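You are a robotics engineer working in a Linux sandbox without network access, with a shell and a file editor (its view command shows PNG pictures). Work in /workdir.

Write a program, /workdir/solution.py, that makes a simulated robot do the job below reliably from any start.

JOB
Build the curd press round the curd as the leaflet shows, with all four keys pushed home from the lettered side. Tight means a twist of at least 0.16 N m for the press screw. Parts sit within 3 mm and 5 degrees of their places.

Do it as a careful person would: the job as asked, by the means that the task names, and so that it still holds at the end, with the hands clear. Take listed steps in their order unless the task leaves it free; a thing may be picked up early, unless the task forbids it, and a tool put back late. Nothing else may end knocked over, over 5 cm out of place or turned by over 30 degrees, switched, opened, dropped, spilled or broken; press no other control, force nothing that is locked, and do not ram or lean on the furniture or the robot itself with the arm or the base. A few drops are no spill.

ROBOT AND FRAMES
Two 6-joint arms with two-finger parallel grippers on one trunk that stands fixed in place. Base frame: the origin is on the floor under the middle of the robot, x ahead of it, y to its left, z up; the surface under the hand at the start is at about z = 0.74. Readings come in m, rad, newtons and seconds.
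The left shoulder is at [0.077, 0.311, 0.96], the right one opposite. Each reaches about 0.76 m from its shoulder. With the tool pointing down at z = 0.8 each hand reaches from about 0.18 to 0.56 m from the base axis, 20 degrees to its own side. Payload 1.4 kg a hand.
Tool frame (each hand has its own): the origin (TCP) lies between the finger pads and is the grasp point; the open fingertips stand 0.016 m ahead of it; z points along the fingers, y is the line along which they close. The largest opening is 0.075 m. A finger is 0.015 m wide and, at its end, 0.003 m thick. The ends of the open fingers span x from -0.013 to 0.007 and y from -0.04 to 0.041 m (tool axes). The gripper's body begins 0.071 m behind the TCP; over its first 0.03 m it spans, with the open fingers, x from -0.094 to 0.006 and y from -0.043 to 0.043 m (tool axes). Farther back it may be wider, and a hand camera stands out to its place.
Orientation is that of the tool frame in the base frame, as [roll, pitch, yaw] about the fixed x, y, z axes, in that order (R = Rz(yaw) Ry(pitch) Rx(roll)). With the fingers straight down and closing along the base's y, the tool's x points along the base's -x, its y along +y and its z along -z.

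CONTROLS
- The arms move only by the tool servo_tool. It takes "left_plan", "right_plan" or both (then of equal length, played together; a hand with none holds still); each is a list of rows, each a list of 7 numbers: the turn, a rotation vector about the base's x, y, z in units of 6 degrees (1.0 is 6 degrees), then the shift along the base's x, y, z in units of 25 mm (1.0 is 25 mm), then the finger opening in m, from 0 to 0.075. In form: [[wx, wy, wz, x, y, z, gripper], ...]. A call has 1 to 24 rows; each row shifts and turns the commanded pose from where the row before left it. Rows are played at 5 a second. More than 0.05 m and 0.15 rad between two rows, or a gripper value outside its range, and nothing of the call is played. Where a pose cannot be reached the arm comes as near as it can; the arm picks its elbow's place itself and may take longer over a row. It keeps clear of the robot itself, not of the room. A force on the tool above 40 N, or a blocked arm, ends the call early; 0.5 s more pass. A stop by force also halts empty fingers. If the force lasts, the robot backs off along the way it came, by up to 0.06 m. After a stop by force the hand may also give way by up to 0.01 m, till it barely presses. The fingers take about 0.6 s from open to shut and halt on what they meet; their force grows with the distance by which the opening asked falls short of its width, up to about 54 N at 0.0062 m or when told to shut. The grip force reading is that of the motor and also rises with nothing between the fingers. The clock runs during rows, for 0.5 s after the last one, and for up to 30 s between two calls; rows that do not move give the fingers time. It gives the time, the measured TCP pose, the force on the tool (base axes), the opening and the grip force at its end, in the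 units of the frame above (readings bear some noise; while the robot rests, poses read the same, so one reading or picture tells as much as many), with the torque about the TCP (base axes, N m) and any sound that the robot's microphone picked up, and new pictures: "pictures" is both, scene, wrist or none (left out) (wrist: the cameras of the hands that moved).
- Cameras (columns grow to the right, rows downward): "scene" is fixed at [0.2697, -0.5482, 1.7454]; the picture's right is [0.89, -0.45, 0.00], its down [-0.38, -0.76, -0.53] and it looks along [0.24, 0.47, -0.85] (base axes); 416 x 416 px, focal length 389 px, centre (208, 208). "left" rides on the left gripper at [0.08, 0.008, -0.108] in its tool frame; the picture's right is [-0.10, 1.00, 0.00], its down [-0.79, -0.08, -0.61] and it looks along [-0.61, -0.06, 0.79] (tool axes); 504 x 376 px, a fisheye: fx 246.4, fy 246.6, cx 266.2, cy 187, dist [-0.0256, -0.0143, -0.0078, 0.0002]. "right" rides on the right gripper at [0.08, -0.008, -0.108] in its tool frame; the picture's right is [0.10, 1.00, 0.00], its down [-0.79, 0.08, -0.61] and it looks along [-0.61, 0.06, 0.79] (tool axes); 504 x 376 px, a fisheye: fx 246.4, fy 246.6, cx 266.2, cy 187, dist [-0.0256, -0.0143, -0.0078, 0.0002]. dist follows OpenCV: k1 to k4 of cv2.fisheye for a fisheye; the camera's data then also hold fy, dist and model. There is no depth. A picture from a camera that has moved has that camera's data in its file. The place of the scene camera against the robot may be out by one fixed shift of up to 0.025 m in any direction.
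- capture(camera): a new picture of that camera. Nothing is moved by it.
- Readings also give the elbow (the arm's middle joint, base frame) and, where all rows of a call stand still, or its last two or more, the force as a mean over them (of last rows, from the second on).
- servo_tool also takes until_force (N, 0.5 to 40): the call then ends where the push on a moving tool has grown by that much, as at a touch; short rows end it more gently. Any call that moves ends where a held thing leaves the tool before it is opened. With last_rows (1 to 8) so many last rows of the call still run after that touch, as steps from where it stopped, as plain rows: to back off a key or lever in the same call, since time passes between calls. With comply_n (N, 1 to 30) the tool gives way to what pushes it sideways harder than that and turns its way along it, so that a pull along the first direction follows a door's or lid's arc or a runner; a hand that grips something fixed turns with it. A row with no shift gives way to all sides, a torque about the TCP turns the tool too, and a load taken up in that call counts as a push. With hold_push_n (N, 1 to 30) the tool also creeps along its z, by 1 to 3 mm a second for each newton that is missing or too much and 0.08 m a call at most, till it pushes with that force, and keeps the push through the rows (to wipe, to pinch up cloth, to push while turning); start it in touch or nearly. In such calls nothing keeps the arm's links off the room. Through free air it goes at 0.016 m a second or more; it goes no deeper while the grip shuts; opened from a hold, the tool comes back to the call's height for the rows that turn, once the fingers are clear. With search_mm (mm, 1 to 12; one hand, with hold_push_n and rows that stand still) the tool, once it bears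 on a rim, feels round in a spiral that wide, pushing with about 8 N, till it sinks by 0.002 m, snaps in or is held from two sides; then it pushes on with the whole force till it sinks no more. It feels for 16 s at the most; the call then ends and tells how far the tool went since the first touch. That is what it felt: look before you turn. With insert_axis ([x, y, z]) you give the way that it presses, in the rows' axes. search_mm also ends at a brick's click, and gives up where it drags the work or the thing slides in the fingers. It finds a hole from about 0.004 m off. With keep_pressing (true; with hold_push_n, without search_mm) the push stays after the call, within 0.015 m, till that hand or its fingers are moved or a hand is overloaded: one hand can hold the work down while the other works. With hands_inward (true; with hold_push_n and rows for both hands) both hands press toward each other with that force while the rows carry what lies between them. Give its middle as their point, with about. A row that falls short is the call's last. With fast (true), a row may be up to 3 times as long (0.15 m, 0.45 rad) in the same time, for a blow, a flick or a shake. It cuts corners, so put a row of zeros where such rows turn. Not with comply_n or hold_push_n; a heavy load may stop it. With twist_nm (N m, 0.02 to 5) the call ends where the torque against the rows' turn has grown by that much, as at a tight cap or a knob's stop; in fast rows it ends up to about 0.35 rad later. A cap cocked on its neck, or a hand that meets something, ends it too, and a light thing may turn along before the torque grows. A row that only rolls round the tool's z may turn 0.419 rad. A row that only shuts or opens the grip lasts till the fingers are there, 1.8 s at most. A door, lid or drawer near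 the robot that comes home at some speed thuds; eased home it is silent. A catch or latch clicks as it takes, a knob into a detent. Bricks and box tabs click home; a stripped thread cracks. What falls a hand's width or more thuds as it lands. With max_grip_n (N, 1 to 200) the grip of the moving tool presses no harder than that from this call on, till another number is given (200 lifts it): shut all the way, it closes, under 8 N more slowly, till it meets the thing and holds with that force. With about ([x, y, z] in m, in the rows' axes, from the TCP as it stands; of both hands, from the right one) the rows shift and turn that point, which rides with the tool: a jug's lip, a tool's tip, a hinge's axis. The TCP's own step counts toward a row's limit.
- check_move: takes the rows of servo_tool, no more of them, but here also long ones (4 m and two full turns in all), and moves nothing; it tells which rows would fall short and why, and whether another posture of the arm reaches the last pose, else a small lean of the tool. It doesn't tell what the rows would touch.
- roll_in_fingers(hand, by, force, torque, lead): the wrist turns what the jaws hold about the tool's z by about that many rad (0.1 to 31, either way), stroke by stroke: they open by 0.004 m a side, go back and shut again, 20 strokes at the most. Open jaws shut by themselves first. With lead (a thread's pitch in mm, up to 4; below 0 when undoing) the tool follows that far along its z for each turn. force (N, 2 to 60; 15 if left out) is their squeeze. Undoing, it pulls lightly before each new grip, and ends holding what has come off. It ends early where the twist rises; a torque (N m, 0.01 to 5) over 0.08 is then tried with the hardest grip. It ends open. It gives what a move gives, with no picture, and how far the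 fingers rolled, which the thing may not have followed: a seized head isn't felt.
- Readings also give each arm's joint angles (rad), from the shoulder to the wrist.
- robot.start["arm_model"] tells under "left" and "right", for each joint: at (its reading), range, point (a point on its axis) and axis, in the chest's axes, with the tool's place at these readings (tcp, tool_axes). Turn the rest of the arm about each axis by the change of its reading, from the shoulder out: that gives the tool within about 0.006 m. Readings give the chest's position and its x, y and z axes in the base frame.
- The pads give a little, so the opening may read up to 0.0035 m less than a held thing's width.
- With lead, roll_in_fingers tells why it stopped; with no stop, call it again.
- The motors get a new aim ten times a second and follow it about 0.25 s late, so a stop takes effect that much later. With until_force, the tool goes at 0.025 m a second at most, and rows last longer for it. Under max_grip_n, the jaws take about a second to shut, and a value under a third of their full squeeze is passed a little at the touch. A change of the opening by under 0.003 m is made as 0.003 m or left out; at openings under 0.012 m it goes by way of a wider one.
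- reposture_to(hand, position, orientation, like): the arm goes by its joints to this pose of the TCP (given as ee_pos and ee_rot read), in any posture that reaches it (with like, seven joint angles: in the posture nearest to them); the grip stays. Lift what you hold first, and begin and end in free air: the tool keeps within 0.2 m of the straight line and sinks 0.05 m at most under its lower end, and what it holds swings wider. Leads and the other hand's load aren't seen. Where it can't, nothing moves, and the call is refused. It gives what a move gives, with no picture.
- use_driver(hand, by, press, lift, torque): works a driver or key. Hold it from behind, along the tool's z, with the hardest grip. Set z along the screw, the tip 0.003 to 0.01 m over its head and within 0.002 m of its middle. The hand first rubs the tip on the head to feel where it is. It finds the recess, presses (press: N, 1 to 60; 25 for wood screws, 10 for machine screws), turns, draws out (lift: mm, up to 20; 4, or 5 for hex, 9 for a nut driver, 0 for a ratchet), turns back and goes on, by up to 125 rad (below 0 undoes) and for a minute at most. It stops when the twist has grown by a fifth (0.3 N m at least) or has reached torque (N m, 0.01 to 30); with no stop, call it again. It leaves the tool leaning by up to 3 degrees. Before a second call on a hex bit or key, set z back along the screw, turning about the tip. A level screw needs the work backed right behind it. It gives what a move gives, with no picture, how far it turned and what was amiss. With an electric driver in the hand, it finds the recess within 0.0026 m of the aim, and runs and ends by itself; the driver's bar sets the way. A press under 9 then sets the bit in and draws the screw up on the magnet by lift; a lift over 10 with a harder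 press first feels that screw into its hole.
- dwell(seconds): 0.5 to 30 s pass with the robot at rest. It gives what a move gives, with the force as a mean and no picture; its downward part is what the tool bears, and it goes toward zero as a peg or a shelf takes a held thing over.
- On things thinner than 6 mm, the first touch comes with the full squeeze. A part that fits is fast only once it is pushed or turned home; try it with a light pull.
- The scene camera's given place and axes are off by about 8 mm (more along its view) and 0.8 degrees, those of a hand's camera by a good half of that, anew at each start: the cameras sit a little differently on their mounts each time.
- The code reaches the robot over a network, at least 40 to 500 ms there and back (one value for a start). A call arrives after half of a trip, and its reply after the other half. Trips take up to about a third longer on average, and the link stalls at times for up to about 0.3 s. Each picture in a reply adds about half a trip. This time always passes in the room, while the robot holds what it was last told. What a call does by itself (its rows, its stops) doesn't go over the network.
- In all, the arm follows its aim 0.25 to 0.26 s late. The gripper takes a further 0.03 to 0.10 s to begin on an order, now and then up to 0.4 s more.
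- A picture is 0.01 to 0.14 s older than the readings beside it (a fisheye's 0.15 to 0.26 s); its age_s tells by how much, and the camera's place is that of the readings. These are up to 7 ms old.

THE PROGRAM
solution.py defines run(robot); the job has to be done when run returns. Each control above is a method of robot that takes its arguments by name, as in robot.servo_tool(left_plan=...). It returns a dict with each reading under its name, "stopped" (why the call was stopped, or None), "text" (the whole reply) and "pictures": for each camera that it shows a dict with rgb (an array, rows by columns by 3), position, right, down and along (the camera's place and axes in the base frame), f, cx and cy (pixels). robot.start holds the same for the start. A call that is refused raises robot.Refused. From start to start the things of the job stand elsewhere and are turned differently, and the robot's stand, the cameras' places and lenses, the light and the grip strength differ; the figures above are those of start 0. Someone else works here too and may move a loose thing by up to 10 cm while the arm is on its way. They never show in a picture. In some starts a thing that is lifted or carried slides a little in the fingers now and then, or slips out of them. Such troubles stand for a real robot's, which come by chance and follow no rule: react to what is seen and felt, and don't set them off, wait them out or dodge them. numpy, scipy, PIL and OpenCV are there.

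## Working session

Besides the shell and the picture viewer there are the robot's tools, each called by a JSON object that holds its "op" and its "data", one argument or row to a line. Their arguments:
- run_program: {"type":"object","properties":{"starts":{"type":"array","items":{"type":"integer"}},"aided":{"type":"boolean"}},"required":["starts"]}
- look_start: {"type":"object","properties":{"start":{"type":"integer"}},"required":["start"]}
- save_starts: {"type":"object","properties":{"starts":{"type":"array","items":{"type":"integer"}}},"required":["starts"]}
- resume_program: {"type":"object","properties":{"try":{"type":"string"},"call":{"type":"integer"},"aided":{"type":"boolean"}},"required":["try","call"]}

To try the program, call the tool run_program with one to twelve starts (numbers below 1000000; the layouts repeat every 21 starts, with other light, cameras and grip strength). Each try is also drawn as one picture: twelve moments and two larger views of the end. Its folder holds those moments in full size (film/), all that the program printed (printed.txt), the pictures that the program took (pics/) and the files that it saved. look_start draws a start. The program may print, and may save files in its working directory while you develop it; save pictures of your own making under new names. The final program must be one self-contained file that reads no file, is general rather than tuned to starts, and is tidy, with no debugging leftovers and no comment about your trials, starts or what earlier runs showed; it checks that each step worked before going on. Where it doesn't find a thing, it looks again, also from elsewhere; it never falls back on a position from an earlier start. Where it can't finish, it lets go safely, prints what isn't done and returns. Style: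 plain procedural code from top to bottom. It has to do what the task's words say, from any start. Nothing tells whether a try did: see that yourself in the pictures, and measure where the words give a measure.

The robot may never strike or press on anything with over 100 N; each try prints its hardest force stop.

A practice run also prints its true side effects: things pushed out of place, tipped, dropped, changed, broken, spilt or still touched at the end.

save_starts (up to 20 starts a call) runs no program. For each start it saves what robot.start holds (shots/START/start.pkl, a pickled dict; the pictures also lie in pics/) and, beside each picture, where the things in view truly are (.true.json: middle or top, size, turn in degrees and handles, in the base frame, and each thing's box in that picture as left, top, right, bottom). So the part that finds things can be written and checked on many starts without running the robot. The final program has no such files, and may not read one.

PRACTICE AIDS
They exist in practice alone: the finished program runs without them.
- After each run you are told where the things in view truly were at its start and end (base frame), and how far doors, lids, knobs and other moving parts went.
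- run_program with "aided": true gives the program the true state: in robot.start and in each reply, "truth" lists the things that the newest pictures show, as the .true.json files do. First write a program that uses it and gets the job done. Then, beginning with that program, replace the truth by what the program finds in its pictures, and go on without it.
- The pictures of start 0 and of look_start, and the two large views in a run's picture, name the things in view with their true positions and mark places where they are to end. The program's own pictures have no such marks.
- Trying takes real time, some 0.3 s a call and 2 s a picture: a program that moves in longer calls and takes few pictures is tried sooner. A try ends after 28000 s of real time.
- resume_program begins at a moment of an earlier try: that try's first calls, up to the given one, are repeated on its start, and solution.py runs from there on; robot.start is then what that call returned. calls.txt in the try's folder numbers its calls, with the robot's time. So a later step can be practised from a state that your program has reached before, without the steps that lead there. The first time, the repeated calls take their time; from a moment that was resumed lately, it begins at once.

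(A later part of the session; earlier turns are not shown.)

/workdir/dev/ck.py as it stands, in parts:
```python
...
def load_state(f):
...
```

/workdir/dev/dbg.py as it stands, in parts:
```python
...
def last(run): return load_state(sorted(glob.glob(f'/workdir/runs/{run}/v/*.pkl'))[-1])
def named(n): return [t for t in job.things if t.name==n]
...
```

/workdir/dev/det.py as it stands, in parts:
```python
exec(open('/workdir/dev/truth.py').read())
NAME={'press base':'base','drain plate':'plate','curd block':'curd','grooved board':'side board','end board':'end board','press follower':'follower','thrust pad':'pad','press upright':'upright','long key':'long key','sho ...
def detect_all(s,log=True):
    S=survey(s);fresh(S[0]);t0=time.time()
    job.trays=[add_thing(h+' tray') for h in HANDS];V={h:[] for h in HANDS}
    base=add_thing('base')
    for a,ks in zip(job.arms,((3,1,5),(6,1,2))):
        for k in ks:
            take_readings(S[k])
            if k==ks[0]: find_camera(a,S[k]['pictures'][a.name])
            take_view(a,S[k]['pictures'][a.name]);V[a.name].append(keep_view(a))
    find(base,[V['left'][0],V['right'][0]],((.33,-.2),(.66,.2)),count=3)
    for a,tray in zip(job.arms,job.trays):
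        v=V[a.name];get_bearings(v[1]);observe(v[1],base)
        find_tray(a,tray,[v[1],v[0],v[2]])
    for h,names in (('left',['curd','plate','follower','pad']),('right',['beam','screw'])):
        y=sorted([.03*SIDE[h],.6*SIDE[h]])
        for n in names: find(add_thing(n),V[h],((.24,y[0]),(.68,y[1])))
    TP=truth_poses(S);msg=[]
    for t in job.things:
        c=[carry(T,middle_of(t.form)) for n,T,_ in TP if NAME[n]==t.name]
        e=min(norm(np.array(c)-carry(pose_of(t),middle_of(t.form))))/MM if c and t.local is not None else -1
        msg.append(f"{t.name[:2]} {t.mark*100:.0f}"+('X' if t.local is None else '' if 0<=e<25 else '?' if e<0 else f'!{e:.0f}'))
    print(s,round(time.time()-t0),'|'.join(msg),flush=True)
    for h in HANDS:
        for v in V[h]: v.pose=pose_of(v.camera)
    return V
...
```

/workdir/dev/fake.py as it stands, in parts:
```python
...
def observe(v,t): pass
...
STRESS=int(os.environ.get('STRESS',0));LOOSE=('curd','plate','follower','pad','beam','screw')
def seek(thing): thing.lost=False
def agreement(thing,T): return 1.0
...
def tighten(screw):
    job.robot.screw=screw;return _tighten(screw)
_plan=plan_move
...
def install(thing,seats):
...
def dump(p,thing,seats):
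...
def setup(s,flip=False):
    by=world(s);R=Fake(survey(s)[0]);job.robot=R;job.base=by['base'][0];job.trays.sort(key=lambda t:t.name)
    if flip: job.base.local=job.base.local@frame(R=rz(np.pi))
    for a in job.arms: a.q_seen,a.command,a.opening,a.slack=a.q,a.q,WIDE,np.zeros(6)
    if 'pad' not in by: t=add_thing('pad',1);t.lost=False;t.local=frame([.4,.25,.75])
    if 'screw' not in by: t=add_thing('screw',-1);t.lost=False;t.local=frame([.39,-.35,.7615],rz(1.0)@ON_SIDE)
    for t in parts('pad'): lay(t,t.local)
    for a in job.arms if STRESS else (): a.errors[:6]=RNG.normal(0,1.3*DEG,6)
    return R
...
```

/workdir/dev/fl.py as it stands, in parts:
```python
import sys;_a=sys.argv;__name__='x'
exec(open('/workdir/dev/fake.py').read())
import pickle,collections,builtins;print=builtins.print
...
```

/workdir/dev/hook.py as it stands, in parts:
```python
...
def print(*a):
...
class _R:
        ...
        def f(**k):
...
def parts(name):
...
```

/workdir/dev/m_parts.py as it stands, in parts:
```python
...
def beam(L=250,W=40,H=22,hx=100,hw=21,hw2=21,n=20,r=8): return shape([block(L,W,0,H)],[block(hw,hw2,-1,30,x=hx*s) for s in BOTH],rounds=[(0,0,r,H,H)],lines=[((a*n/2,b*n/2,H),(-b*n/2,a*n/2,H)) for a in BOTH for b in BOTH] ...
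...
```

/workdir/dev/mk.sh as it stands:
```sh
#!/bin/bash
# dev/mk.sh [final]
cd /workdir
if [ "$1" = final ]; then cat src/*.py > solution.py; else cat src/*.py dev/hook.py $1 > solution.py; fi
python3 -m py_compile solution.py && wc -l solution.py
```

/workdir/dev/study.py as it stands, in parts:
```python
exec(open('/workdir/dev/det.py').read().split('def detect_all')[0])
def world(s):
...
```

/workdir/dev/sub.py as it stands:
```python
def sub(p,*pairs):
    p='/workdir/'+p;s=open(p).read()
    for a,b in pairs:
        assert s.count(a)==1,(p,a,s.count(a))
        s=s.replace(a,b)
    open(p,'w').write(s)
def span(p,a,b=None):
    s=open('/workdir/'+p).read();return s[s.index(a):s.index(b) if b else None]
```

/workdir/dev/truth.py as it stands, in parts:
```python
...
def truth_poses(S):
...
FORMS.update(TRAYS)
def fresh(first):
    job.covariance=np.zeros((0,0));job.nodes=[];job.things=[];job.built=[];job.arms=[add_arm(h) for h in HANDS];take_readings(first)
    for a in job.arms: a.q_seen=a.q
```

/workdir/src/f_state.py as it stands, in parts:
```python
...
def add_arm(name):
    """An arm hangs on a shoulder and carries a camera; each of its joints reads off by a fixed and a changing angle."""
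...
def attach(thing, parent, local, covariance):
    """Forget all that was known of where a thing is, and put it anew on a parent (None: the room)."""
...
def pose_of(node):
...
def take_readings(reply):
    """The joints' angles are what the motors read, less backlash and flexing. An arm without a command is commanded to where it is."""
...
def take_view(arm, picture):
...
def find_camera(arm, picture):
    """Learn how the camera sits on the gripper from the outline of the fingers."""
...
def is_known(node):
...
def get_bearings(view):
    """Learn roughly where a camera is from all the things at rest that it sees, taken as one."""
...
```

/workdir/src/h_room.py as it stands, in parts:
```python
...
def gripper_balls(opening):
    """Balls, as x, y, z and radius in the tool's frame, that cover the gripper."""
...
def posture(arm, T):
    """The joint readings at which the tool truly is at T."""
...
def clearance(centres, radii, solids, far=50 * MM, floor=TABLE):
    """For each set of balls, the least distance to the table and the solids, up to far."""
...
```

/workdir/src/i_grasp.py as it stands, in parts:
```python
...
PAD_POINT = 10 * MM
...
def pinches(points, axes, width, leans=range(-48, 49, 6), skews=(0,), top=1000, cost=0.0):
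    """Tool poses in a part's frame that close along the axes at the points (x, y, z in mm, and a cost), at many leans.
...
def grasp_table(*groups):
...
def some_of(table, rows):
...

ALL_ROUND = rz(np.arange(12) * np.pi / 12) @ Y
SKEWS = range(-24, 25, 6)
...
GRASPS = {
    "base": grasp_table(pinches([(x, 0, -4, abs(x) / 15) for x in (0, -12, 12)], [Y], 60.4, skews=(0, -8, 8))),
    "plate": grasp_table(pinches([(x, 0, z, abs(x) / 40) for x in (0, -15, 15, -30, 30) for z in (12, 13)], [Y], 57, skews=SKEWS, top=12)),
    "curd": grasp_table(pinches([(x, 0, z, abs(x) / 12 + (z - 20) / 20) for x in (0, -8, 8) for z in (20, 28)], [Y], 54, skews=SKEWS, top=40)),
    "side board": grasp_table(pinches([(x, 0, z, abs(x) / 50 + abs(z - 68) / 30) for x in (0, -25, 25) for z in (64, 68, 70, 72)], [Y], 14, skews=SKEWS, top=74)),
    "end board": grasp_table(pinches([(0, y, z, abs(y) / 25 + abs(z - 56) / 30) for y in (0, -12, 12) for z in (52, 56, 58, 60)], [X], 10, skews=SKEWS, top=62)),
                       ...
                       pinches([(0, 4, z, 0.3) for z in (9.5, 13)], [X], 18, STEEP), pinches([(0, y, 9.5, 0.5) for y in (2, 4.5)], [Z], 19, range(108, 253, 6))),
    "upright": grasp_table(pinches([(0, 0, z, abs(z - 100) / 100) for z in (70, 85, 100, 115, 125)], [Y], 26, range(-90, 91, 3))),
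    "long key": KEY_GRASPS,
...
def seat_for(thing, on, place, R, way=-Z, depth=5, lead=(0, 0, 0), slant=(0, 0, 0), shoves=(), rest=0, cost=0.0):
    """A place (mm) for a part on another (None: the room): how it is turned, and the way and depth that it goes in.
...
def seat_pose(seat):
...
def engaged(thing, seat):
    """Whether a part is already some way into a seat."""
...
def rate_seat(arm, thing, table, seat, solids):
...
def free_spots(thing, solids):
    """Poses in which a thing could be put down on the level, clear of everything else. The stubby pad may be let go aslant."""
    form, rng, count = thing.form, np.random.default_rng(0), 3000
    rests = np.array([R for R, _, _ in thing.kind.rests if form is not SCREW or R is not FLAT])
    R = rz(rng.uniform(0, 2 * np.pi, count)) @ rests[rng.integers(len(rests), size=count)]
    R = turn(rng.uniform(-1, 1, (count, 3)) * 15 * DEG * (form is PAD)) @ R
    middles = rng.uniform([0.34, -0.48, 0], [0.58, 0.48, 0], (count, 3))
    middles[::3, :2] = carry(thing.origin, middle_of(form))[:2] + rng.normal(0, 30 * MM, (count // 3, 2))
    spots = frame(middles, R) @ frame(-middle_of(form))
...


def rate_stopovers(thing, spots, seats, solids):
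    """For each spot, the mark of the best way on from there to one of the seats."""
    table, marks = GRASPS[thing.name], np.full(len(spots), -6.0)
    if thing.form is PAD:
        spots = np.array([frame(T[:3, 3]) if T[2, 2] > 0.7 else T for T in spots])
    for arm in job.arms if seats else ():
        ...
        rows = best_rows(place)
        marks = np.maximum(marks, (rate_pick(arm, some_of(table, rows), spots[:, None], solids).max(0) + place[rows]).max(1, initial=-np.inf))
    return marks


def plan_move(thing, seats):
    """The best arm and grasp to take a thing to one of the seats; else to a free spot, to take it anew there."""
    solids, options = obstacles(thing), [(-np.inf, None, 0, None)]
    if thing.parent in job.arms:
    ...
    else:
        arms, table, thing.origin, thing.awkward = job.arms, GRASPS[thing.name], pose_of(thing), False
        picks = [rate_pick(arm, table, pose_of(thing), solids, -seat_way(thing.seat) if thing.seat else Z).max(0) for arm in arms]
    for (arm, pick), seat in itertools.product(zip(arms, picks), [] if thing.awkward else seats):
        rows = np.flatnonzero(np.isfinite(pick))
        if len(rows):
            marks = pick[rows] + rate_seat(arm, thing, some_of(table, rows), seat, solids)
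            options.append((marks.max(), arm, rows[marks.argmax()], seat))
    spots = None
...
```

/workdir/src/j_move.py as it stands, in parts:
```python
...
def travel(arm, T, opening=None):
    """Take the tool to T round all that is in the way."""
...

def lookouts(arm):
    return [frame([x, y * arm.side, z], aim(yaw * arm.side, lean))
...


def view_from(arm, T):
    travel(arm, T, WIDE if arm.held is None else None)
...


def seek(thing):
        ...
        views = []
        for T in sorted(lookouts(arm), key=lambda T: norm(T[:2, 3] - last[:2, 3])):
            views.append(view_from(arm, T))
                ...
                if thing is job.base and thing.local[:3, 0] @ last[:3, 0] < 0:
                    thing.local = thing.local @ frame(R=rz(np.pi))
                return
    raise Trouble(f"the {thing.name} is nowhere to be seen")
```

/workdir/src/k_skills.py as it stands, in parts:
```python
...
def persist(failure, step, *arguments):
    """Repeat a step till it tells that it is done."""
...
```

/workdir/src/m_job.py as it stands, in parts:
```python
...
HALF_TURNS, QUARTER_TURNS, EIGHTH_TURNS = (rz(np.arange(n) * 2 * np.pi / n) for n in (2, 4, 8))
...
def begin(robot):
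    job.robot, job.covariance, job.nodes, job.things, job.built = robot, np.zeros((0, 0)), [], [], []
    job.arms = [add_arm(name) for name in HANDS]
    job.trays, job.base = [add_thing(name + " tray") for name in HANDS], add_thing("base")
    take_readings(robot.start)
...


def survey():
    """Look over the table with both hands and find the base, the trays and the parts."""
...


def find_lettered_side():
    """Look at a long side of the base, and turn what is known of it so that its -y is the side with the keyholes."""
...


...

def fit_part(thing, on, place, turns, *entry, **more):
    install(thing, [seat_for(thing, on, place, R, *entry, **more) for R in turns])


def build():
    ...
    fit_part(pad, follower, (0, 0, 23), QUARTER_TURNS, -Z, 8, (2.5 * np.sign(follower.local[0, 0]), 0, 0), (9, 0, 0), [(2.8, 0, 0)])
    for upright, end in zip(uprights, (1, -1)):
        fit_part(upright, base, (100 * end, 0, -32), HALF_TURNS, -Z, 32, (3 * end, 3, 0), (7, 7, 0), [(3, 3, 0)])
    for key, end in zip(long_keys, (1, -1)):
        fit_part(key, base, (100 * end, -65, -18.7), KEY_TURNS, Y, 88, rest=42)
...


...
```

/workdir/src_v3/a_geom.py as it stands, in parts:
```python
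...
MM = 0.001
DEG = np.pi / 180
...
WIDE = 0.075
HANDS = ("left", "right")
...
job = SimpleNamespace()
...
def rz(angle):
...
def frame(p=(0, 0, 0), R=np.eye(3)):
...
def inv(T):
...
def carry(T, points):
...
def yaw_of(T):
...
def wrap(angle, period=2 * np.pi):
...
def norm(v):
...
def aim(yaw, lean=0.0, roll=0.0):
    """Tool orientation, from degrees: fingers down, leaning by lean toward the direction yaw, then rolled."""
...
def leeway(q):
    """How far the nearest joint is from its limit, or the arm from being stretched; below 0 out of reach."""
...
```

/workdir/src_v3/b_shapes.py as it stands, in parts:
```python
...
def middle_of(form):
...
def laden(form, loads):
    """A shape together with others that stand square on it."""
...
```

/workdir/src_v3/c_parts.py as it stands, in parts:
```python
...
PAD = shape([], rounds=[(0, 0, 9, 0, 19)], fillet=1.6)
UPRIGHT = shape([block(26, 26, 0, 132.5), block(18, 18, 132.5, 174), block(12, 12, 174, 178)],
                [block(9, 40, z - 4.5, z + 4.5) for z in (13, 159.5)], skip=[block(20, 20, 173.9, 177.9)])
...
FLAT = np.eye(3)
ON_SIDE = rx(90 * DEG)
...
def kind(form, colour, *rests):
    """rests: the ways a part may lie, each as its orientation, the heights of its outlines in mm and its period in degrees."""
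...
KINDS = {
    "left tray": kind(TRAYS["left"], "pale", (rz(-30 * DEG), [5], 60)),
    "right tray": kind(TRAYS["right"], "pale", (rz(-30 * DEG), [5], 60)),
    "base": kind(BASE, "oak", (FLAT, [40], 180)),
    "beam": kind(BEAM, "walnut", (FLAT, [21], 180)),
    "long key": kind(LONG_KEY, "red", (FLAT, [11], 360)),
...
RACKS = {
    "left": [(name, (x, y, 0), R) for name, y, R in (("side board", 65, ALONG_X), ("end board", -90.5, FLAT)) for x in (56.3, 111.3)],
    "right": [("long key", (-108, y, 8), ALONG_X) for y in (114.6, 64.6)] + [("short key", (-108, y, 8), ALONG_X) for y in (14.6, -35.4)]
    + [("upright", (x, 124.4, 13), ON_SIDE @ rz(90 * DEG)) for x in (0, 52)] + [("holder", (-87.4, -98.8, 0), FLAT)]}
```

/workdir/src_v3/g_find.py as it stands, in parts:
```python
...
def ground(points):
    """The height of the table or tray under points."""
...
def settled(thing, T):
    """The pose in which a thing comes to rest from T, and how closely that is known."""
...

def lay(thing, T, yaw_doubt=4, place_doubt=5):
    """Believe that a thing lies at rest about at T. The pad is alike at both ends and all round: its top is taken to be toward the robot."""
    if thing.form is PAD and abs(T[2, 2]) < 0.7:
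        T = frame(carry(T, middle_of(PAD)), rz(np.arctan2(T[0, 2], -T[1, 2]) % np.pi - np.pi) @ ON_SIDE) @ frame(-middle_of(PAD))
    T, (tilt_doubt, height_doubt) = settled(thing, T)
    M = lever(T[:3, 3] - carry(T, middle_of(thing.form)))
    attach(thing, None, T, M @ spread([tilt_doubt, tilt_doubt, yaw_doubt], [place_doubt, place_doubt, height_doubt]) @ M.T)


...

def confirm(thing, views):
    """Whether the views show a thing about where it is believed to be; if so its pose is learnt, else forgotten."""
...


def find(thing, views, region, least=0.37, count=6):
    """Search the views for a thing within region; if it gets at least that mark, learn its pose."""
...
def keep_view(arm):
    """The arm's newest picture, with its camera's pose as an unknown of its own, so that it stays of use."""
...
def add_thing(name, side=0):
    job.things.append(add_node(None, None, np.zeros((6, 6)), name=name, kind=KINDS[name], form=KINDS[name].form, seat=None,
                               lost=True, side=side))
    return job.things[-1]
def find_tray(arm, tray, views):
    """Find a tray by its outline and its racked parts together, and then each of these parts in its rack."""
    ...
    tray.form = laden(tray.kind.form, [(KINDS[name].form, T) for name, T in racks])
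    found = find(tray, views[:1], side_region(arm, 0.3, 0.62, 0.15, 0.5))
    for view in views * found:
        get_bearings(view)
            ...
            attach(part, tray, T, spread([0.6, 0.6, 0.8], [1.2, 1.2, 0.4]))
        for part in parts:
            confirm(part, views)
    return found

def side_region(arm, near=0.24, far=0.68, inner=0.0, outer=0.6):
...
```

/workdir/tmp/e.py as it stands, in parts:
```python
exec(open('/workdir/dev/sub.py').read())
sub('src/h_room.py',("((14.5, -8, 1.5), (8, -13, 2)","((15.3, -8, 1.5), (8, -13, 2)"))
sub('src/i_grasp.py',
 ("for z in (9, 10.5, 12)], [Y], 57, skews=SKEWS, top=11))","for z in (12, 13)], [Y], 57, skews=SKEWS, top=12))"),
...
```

```bash
cd /workdir; cat > tmp/scr.py <<'EOF'
exec(open('/workdir/dev/det.py').read().replace("observe(v[1],base)","(base.local is None or observe(v[1],base))"))
for s in map(int,sys.argv[1:]):
    detect_all(s);ref=job.trays[1].local
    if ref is None: ref=frame([.45,-.33,.75])
    pickle.dump({t.name:(inv(ref)@pose_of(t) if t.local is not None else None) for t in job.things if t.name in('screw','holder')},open(f'/workdir/dev/extra{s}.pkl','wb'))
EOF
(python3 tmp/scr.py $(seq 0 9) > tmp/s0.txt 2>&1 & python3 tmp/scr.py $(seq 10 19) > tmp/s1.txt 2>&1; wait) &
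python3 - <<'EOF'
import time; time.sleep(20)
exec(open('/workdir/dev/sub.py').read())
sub('src/g_find.py',('''def lay(thing, T, yaw_doubt=4, place_doubt=5):
    """Believe that a thing lies at rest about at T. The pad is alike at both ends and all round: its top is taken to be toward the robot."""
    if thing.form is PAD and abs(T[2, 2]) < 0.7:
        T = frame(carry(T, middle_of(PAD)), rz(np.arctan2(T[0, 2], -T[1, 2]) % np.pi - np.pi) @ ON_SIDE) @ frame(-middle_of(PAD))
    T, (tilt_doubt, height_doubt) = settled(thing, T)
''','''def pad_at_rest(T):
    """The pad is alike at both ends and all round: its top is taken to be up, or toward the robot if it lies."""
    R = FLAT if abs(T[2, 2]) > 0.7 else rz(np.arctan2(T[0, 2], -T[1, 2]) % np.pi - np.pi) @ ON_SIDE
    middle = carry(T, middle_of(PAD))
    return frame([*middle[:2], ground(middle[None])[0] + 9.3 * MM], R) @ frame(-middle_of(PAD))


def lay(thing, T, yaw_doubt=4, place_doubt=5):
    """Believe that a thing lies at rest about at T."""
    T, (tilt_doubt, height_doubt) = settled(thing, pad_at_rest(T) if thing.form is PAD else T)
'''),
('''                               lost=True, side=side))''','''                               lost=True, side=side, takes=0, stopovers=[]))'''))
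sub('src/i_grasp.py',
('''        spots = np.array([frame(T[:3, 3]) if T[2, 2] > 0.7 else T for T in spots])''','''        spots = np.array([pad_at_rest(T) for T in spots])'''),
('np.random.default_rng(0), 3000','np.random.default_rng(thing.takes), 3000'),
('''        arms, table, thing.origin, thing.awkward = job.arms, GRASPS[thing.name], pose_of(thing), False
''','''        arms, table = job.arms, GRASPS[thing.name]
        thing.origin, thing.awkward, thing.takes = pose_of(thing), False, thing.takes + 1
'''),
('''    for (arm, pick), seat in itertools.product(zip(arms, picks), [] if thing.awkward else seats):
        rows = np.flatnonzero(np.isfinite(pick))
        if len(rows):
            marks = pick[rows] + rate_seat(arm, thing, some_of(table, rows), seat, solids)
''','''    detours = [(seat, rate_stopovers(thing, seat_pose(seat)[None], seats, solids)[0] - 0.7) for seat in thing.stopovers if not engaged(thing, seat)]
    for (arm, pick), (seat, onward) in itertools.product(zip(arms, picks), [] if thing.awkward else [(seat, 0) for seat in seats] + detours):
        rows = np.flatnonzero(np.isfinite(pick))
        if len(rows):
            marks = pick[rows] + rate_seat(arm, thing, some_of(table, rows), seat, solids) + onward
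'''),
('''    """The best arm and grasp to take a thing to one of the seats; else to a free spot, to take it anew there."""''',
 '''    """The best arm and grasp to take a thing to one of the seats; else to a stopover or a free spot, to take it anew there."""'''),
('''ALL_ROUND = rz(''','''def unhindered(form, table):
    """Those of the grasps with which a part stays clear of the gripper's body."""
    body = gripper_balls(WIDE)
    body = body[body[:, 2] < -60 * MM]
    return some_of(table, clearance(carry(table.tool, body[:, :3]), body[:, 3], [(form, np.eye(4))], floor=-1) > 3 * MM)


ALL_ROUND = rz('''),
('''grasp_table(pinches([(0, 0, z, abs(z - 100) / 100) for z in (70, 85, 100, 115, 125)], [Y], 26, range(-90, 91, 3))),''',
 '''unhindered(UPRIGHT, grasp_table(pinches([(0, 0, z, abs(z - 100) / 100) for z in (70, 85, 100, 115, 125)], [Y], 26, range(-90, 91, 3)))),'''))
sub('src/m_job.py',
('''def fit_part(thing, on, place, turns, *entry, **more):
    install(thing, [seat_for(thing, on, place, R, *entry, **more) for R in turns])
''','''def seats_for(thing, on, place, turns, *entry, **more):
    return [seat_for(thing, on, place, R, *entry, **more) for R in turns]


def fit_part(thing, *seat, **more):
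    install(thing, seats_for(thing, *seat, **more))
'''),
('''    for upright, end in zip(uprights, (1, -1)):
        fit_part(upright, base, (100 * end, 0, -32), HALF_TURNS, -Z, 32, (3 * end, 3, 0), (7, 7, 0), [(3, 3, 0)])
''','''    mortises = [seats_for(uprights[0], base, (100 * end, 0, -32), HALF_TURNS, -Z, 32, (3 * end, 3, 0), (7, 7, 0), [(3, 3, 0)]) for end in (1, -1)]
    uprights[0].stopovers = mortises[1]
    for upright, seats in zip(uprights, mortises):
        install(upright, seats)
'''))
sub('dev/fake.py',("    if 'screw' not in by: t=add_thing('screw',-1);t.lost=False;t.local=frame([.39,-.35,.7615],rz(1.0)@ON_SIDE)\n",
"""    ex=pk(f'/workdir/dev/extra{s}.pkl');ref=job.trays[1].local
    if 'screw' not in by: t=add_thing('screw',-1);t.lost=False;t.local=ref@ex['screw']
    t=add_thing('holder',-1);t.lost=False;t.local=ref@frame(np.array([-87.4,-98.8,0])*MM)
"""))
EOF
wait; cat tmp/s0.txt tmp/s1.txt | cut -c1-200 | grep "X\|Error"; grep -n "lay(" src/*.py | cut -c1-170
```

```text
1 34 le 54|ri 54|ba 48|si 74|si 65|en 77|en 75|lo 58|lo 62|sh 54|sh 57|up 61|up 48|ho 68?|cu 64|pl 72|fo 61|pa 0X|be 65|sc 61?
7 36 le 41|ri 33X|ba 72|si 64|si 61!28|en 39!31|en 40!34|cu 64|pl 65|fo 59!26|pa 38!35|be 57!52|sc 60?
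11 34 le 60!32|ri 48!29|ba 43!32|si 79!38|si 70!41|en 75!36|en 75!40|lo 57!27|lo 58!26|sh 60!25|sh 67|up 58!26|up 55!27|ho 27X|cu 65!31|pl 72!34|fo 53!31|pa 0X|be 66!31|sc 62
14 35 le 60|ri 57|ba 44|si 76|si 62|en 56|en 55|lo 73|lo 60|sh 58|sh 69|up 71|up 59|ho 63?|cu 69|pl 63|fo 56|pa 0X|be 70|sc 68?
15 37 le 56!35|ri 62!31|ba 36X|si 69!38|si 65!41|en 45!34|en 55!37|lo 66|lo 70|sh 65!26|sh 61!28|up 51!30|up 53!33|ho 64?|cu 59!30|pl 62!35|fo 40!32|pa 63!29|be 45|sc 54?
src/g_find.py:160:def lay(thing, T, yaw_doubt=4, place_doubt=5):
src/g_find.py:214:        lay(thing, T)
src/g_find.py:222:        lay(thing, found.pose, 1.5, 1.5)
src/g_find.py:230:    lay(thing, best[1], 2, 2)
src/j_move.py:46:        lay(thing, pose_of(thing))
src/k_skills.py:194:        lay(thing, thing.local, 1.5, 1.5)
```

```bash
cd /workdir; python3 - <<'EOF'
exec(open('/workdir/dev/sub.py').read())
sub('src/g_find.py',(span('src/g_find.py','def confirm(','def find(thing'),''),
('''    found = find(tray, views[:1], side_region(arm, 0.3, 0.62, 0.15, 0.5))
''','''    found = any(find(tray, [view], side_region(arm, 0.3, 0.62, 0.15, 0.5)) for view in views)
'''),
('''        for part in parts:
            confirm(part, views)
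''','''            part.lost = False
        for part, view in itertools.product(parts, views):
            observe(view, part)
'''))
sub('src/j_move.py',(span('src/j_move.py','def lookouts(','def view_from'),'''def lookouts(arm, scatter):
    """Three tool poses from which an arm's camera overlooks its side of the table; with scatter, new ones each time."""
    poses = []
    for usual in ((0.42, 0.15, 1.0, -40, 20), (0.36, 0.33, 0.99, 0, 5), (0.48, 0.35, 0.98, 5, 25)):
        x, y, z, yaw, lean = (usual + scatter * job.chance.uniform(-1, 1, (20, 5)) * (0.03, 0.05, 0.01, 15, 6)).T
        T = frame(np.column_stack([x, y * arm.side, z]), aim(yaw * arm.side, lean))
        poses.append(T[np.minimum(leeway(posture(arm, T)), 0.1).argmax()])
    return poses


'''),('sorted(lookouts(arm), key','sorted(lookouts(arm, 1), key'),
('''                    thing.local = thing.local @ frame(R=rz(np.pi))
                return
''','''                    thing.local = thing.local @ frame(R=rz(np.pi))
                return True
'''))
sub('src/m_job.py',(span('src/m_job.py','def survey():','def find_lettered_side'),'''def overlook():
    """Take three pictures of the table with each hand."""
    for arm in job.arms:
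        arm.views = [None] * 3
    for first, turn_ in zip((True, False, False), ((1, 1), (0, 2), (2, 0))):
        for arm, k in zip(job.arms, turn_):
            travel(arm, lookouts(arm, 0)[k], WIDE)
            picture = job.robot.capture(camera=arm.name)["pictures"][arm.name]
            if first:
                find_camera(arm, picture)
            take_view(arm, picture)
            arm.views[k] = keep_view(arm)
    return True


def survey_side(arm, tray, names):
    """Find a tray and the loose parts on its side; if the tray does not show, take other pictures for the next try."""
    middle, over, far = arm.views
    get_bearings(over)
    observe(over, job.base)
    if not find_tray(arm, tray, [over, middle, far]):
        arm.views = [view_from(arm, T) for T in lookouts(arm, 1)]
        return False
    for name in names:
        find(add_thing(name, arm.side), arm.views, side_region(arm, inner=0.03))
    return True


def survey():
    """Find the base, the trays and the parts; a part that is hidden now is searched for when its turn comes."""
    persist("the table cannot be overlooked", overlook)
    if not find(job.base, [arm.views[0] for arm in job.arms], ((0.33, -0.2), (0.66, 0.2)), count=3):
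        persist("the base is nowhere to be seen", seek, job.base)
    for arm, tray, names in zip(job.arms, job.trays, (("curd", "plate", "follower", "pad"), ("beam", "screw"))):
        persist(f"the {tray.name} is nowhere to be seen", survey_side, arm, tray, names)


'''),
('''    job.arms = [add_arm(name) for name in HANDS]
''','''    job.chance = np.random.default_rng(0)
    job.arms = [add_arm(name) for name in HANDS]
'''))
sub('dev/truth.py',("def fresh(first):\n","def fresh(first):\n    job.chance=np.random.default_rng(0)\n"))
EOF
cat > tmp/tr.py <<'EOF'
exec(open('/workdir/dev/det.py').read().split('def detect_all')[0])
for s in map(int,sys.argv[1:]):
    S=survey(s);fresh(S[0]);job.trays=[add_thing(h+' tray') for h in HANDS];V={h:[] for h in HANDS};base=add_thing('base')
    for a,ks in zip(job.arms,((3,1,5),(6,1,2))):
        for k in ks:
            take_readings(S[k])
            if k==ks[0]: find_camera(a,S[k]['pictures'][a.name])
            take_view(a,S[k]['pictures'][a.name]);V[a.name].append(keep_view(a))
    TP={n:T for n,T,_ in truth_poses(S)};msg=[]
    for a,tray in zip(job.arms,job.trays):
        racks=[(name,frame(np.array(place)*MM,R)) for name,place,R in RACKS[a.name]];tray.form=laden(tray.kind.form,[(KINDS[n].form,T) for n,T in racks])
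        for v in (V[a.name][1],V[a.name][0],V[a.name][2]):
            cov=job.covariance.copy();loc=[(n.local,n.errors) for n in job.nodes]
            ok=find(tray,[v],side_region(a,0.3,0.62,0.15,0.5),least=.25)
            msg.append(f'{tray.mark:.2f}'+(f'({norm(tray.local[:2,3]-TP[a.name][:2,3])/MM:.0f},{wrap(yaw_of(tray.local)-yaw_of(TP[a.name]))/DEG:.0f})' if ok else 'X'))
            job.covariance=cov
            for n,(l,e) in zip(job.nodes,loc): n.local,n.errors=l,e
        msg.append('|')
    print(s,*msg,flush=True)
EOF
(python3 tmp/tr.py $(seq 0 9) > tmp/s0.txt 2>&1 & python3 tmp/tr.py $(seq 10 19) > tmp/s1.txt 2>&1; wait); cat tmp/s0.txt tmp/s1.txt | cut -c1-200; grep -h "find .* tray\|find base" runs/01[67]_*/log.txt | awk '{printf "%s %s %s; ", $4, $(NF-4), $(NF-3)}'
```

```text
0 0.54(33,-2) 0.49(89,-5) 0.39(51,-1) | 0.63(22,-0) 0.44(37,4) 0.37(47,-1) |
1 0.54(14,1) 0.48(37,-4) 0.53(31,1) | 0.55(27,4) 0.39(75,9) 0.45(30,2) |
2 0.52(28,-1) 0.48(77,-10) 0.55(42,-2) | 0.57(25,1) 0.30(60,6) 0.48(40,1) |
3 0.49(35,-2) 0.45(74,-7) 0.42(47,-2) | 0.55(41,-5) 0.40(19,1) 0.50(53,-6) |
4 0.54(13,1) 0.57(63,-5) 0.58(36,2) | 0.61(36,-5) 0.34(24,0) 0.53(45,-5) |
5 0.61(17,0) 0.48(66,-7) 0.49(33,2) | 0.64(26,-3) 0.50(35,2) 0.52(43,-3) |
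6 0.44(23,-0) 0.36(72,-8) 0.38(37,1) | 0.59(24,3) 0.31(68,8) 0.50(41,2) |
7 0.53(27,6) 0.48(17,-0) 0.39(30,6) | 0.53(37,-1) 0.43(40,6) 0.43(64,-1) |
8 0.62(24,-1) 0.55(72,-8) 0.51(44,-1) | 0.61(44,-4) 0.42(13,0) 0.50(53,-4) |
9 0.54(17,-1) 0.57(60,-6) 0.55(32,1) | 0.57(36,-1) 0.41(49,5) 0.47(57,-3) |
10 0.54(27,-3) 0.51(58,-6) 0.53(34,-2) | 0.58(32,-2) 0.49(18,1) 0.54(53,-3) |
11 0.58(26,-4) 0.52(85,-7) 0.53(44,-3) | 0.59(27,-2) 0.47(59,5) 0.52(12,-3) |
12 0.63(24,-1) 0.43(53,-4) 0.39(50,0) | 0.62(40,-4) 0.40(33,1) 0.49(57,-5) |
13 0.61(29,-3) 0.51(75,-11) 0.43(44,-3) | 0.62(36,-5) 0.56(58,0) 0.52(51,-7) |
14 0.61(36,-5) 0.56(80,-11) 0.54(40,-3) | 0.59(29,-1) 0.53(34,3) 0.57(53,-3) |
15 0.56(37,-1) 0.54(91,-5) 0.55(53,-1) | 0.61(46,-4) 0.38(31,0) 0.46(64,-4) |
16 0.54(48,2) 0.50(46,-2) 0.34(65,4) | 0.56(32,-2) 0.33(84,3) 0.00X |
17 0.49(26,-3) 0.55(55,-6) 0.47(29,-2) | 0.59(33,-4) 0.51(51,1) 0.45(44,-5) |
18 0.50(29,-3) 0.52(78,-8) 0.53(39,-2) | 0.52(25,0) 0.51(80,8) 0.48(40,-1) |
19 0.56(24,-0) 0.49(77,-5) 0.47(44,-1) | 0.63(34,-1) 0.39(10,3) 0.47(61,-1) |
base True 0.73; left True 0.55; right 0.63 [; base True 0.71; left True 0.53; right 0.45 [; base True 0.7; left True 0.49; right 0.55 [; base True 0.72; base find base; base True 0.57; base True 0.73; left True 0.47; right 0.55 [; base True 0.75; left True 0.52; right 0.62 [; base True 0.62; base True 0.61; base True 0.62; base True 0.74; left True 0.59; right 0.63 [; base True 0.67; left True 0.42; right 0.59 [; base True 0.73; left True 0.49; right 0.5 [; base True 0.72; left True 0.55; right 0.62 [; base True 0.66; base True 0.66; base True 0.66; base True 0.67; base True 0.72; left True 0.53; right 0.51 [; base True 0.64; base True 0.65; base True 0.65; base True 0.65; base True 0.71; left True 0.6; right 0.59 [;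 base find base; base True 0.59; base True 0.73; left True 0.49; right 0.55 [; base True 0.74; left True 0.53; right 0.62 [; base True 0.75; left True 0.62; right 0.64 [; base True 0.67; left True 0.43; right 0.59 [; base find base; base True 0.58; base True 0.72; left True 0.49; right 0.53 [; 
```

```bash
cd /workdir; rm -f tmp/fail_*; sed -i 's/^def seek(thing): thing.lost=False/def seek(thing): thing.lost=False;return True/; s/^    job.robot.screw=screw;return _tighten(screw)/    job.robot.screw=screw;return bool(os.environ.get("ONLY")) or _tighten(screw)/' dev/fake.py; export ONLY=pad,upright,screw; (STRESS=1 timeout 560 python3 dev/fake.py $(seq 0 19) > tmp/s0.txt 2>&1 & STRESS=2 timeout 560 python3 dev/fake.py $(seq 119 -1 100) > tmp/s1.txt 2>&1; wait); cat tmp/s0.txt tmp/s1.txt | sed -e 's/w[0-9.]* //g' -e 's/|.*cpu/|/' | cut -c1-200
```

```text
0 paL0.6 mv paL0.6 upR1.1 upR0.4 scR1.7 mv scR0.9 |34
1 paL1.2> paL0.6 mv paL0.6 upR1.3> upL0.1 upR0.4 scR2.5> scR0.9 mv scR1.8 |79
2 paL1.3> mv paL1.1 upR1.3> upL0.1 upR0.8 scR2.2> scR0.9 mv scR0.9 |59
3 paL2.3> paL0.7 mv paL0.7 upR0.4 upR0.4 scR1.5 mv scR2.1> scR0.9 |71
4 paL0.6 mv paL0.7 upR0.4 upR0.4 upR0.5 scR1.1 mv scR2.1> scR0.9 |46
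5 paL0.8 upR1.3> upL0.1 upR0.4 scR0.9 mv scR0.9 |30
6 paL2.5> mv paL3.8> paL2.3> paL0.7 upR0.5 upR0.5 upR1.0 scR0.0 mv scR0.0 |116
7 paL1.0 upR1.3> upL0.1 upR0.4 scR3.0> scR0.9 mv scR0.9 |59
8 paL0.6 mv paL0.7 upR0.4 upR0.5 scR0.5 mv scR0.9 |26
9 paL0.6 upR0.4 upR0.5 scR1.7 mv scR1.2 |35
119 paL0.7 mv paL0.6 paL0.6 upR1.8> upL0.1 upR0.7 upR0.4 scR0.8 mv scR1.2 |52
118 paL0.7 mv paL0.7 upR1.3> upL0.1 upR0.4 scR2.1> scR0.9 |53
117 paL0.8 mv paL0.9 upR1.7> upR0.6 upR0.6 upR1.1 scR2.2 scR7.3> scR7.3> mv scR7.3> scR7.3> scR7.3> scR0.9 |312
116 paL0.6 mv paL0.6 upR0.4 upR0.4 scR0.7 mv scR0.9 |27
115 paL0.6 mv paL0.6 upR0.9 upR1.3> upL0.1 upR1.1 scR1.2 |45
```

```bash
cd /workdir; python3 - <<'EOF'
exec(open('/workdir/dev/sub.py').read())
sub('src/i_grasp.py',('''    """For each spot, the mark of the best way on from there to one of the seats."""''','''    """For each spot, the mark of the best way on from there to one of the seats, if need be by way of a spot that is much like it."""'''),
('''.max(1, initial=-np.inf))
    return marks
''','''.max(1, initial=-np.inf))
    return np.maximum(marks, (marks - 2 - np.linalg.norm(spots[:, None] - spots, axis=(2, 3))).max(1))
'''))
EOF
cat dev/ck.py | cut -c1-200; cat > tmp/t.py <<'EOF'
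exec(open('/workdir/dev/dbg.py').read())
def prep(run,f=None):
    last(run) if f is None else load_state(f)
    for t in job.things: t.takes=0;t.stopovers=[];t.awkward=False;t.origin=pose_of(t) if is_known(t) else None
def show(thing,seats):
    t0=time.time()
    try: P=plan_move(thing,seats)
    except Trouble as e: print('  ',e);return
    T=pose_of(thing)@P.grasp.tool[0];print('  ',thing.name,P.arm.name,round(P.mark,2),'direct' if P.seat in seats else 'staging',carry(P.grasp.gripped[0],PAD_POINT*Z)/MM,'lean',round(np.arccos(-T[2,2])/DEG),'to',(seat_pose(P.seat)[:3,3]/MM).round(),f'{time.time()-t0:.0f}s');return P
for run in sys.argv[1:]:
    prep('017_start'+run);print(run);base=job.base
    if run in('3','7'):
        t=named('screw')[0];beam=named('beam')[0];print('  ',(inv(job.trays[1].local)@pose_of(t))[:3]); seats=seats_for(t,beam,(0,0,3),EIGHTH_TURNS,-Z,19,(2*np.sign(beam.local[0,0]),0,0),(8,0,0),[(2.5,0,0)])
    if run=='5':
        t=parts('upright')[0];m=[seats_for(t,base,(100*end,0,-32),HALF_TURNS,-Z,32,(3*end,3,0),(7,7,0),[(3,3,0)]) for end in (1,-1)];seats=m[0];t.stopovers=m[1]
    if run in('6','11'):
        t=named('pad')[0];f=named('follower')[0];seats=seats_for(t,f,(0,0,23),QUARTER_TURNS,-Z,8,(2.5*np.sign(f.local[0,0]),0,0),(9,0,0),[(2.8,0,0)])
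        prep('017_start'+run,sorted(glob.glob(f'/workdir/runs/017_start{run}/ck_*.pkl'),key=lambda p:('install' not in open(f'/workdir/runs/017_start{run}/log.txt').read().split(f'{int(p[-8:-4]):4d} ')[-1][:60],p))[0]) if 0 else None
        t.seat=None
    for k in range(4):
        P=show(t,seats)
        if P is None or P.seat in seats: break
        for a in job.arms: a.held=None
        if P.seat.on is None: lay(t,P.seat.local);t.seat=None
        else: attach(t,P.seat.on,P.seat.local,np.zeros((6,6)));t.seat=P.seat
EOF
(python3 tmp/t.py 3 5 6 > tmp/s0.txt 2>&1 & python3 tmp/t.py 7 11 > tmp/s1.txt 2>&1; wait); cat tmp/s0.txt tmp/s1.txt
```

```text
exec(open('/workdir/dev/t.py').read())
import types
_m = types.ModuleType('solmod'); _m.Node = Node; sys.modules['solmod'] = _m
_STATIC = {**{('kind', n): k for n, k in KINDS.items()}, **{('form', n): k.form for n, k in KINDS.items()}}
class _U(pickle.Unpickler):
    def persistent_load(self, k): return _STATIC.get(tuple(k))
def load_state(f):
    c=_U(open(f,'rb')).load();vars(job).clear();vars(job).update(c[3]);job.covariance=job.covariance.astype(float);return c
3
   [[ 0.894  0.007  0.448 -0.153]
 [ 0.448 -0.04  -0.893 -0.075]
 [ 0.012  0.999 -0.039  0.013]]
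   screw right -2.01 staging [ 0.  3. 18.] lean 2 to [ 397. -196.  762.] 8s
   screw right -0.85 direct [ 0.  0. 55.] lean 12 to [421.   1. 889.] 3s
5
   upright right -1.3 staging [  0.   0. 100.] lean 45 to [324.   1. 753.] 2s
   upright left -0.13 direct [  0.   0. 100.] lean 39 to [517. -51. 753.] 2s
6
   pad left -2.1 staging [-0.202  2.888  8.027] lean 51 to [399. 190. 752.] 8s
   pad left -0.65 direct [ 0.  0. 17.] lean 0 to [420. -24. 856.] 3s
7
   [[ 0.013  0.08   0.997 -0.064]
 [ 0.991 -0.133 -0.002 -0.126]
 [ 0.133  0.988 -0.081  0.012]]
   screw right -0.55 direct [ 0.  0. 55.] lean 18 to [423.  -1. 889.] 2s
11
   pad left -1.42 staging [0.057 1.864 9.415] lean 50 to [360. 325. 753.] 9s
   pad left -0.65 direct [ 0.  0. 17.] lean 0 to [421.  -6. 856.] 3s
```

```bash
cd /workdir; df -h /workdir | tail -1; free -m | head -2; du -sh runs/017_start4 runs; unset ONLY; (python3 dev/fake.py 5 2>&1 | tail -5 | cut -c1-400) ; python3 -m pyflakes --version 2>/dev/null; dev/mk.sh final; python3 - <<'EOF'
import ast,builtins
src=open('/workdir/solution.py').read();t=ast.parse(src)
defs={n.name for n in t.body if isinstance(n,(ast.FunctionDef,ast.ClassDef))}|{x.id for n in t.body if isinstance(n,ast.Assign) for tt in n.targets for x in ast.walk(tt) if isinstance(x,ast.Name)}
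used={x.id for x in ast.walk(t) if isinstance(x,ast.Name) and isinstance(x.ctx,ast.Load)}
stored={x.id for x in ast.walk(t) if isinstance(x,ast.Name) and isinstance(x.ctx,ast.Store)}|{a.arg for x in ast.walk(t) if isinstance(x,ast.arguments) for a in x.args+x.kwonlyargs+[y for y in (x.vararg,x.kwarg) if y]}|{x.name for x in ast.walk(t) if isinstance(x,(ast.FunctionDef,ast.ExceptHandler))}
print('unused',defs-used);print('undefined',used-defs-stored-set(dir(builtins)))
EOF
```

```text
/dev/vda        252G  5.1G   77G   7% /
               total        used        free      shared  buff/cache   available
Mem:            3984         347        3426          13         441        3637
210M	runs/017_start4
2.9G	runs
5 baR0.3 plL1.6 cuL0.0 siL0.4 siL1.1 w5.0 enL0.3 enL0.9 foL0.0 paL0.8 w5.7 upR1.3> upL0.1 upR0.4 loR0.5 poke loR0.3 w5.4 poke beR2.9 w5.6 shR0.5 poke shR0.2 w5.3 poke scR0.9 w6.1 w5.9 w6.1 w5.8 w6.1 w6.1 w6.1 w6.1 w6.1 FAIL the screw does not become tight | 2084s 1216c 268p cpu90
2357 solution.py
unused {'run'}
undefined {'SimpleNamespace', 'Rotation', 'linprog', 'cv2', 'itertools', 'np'}
```

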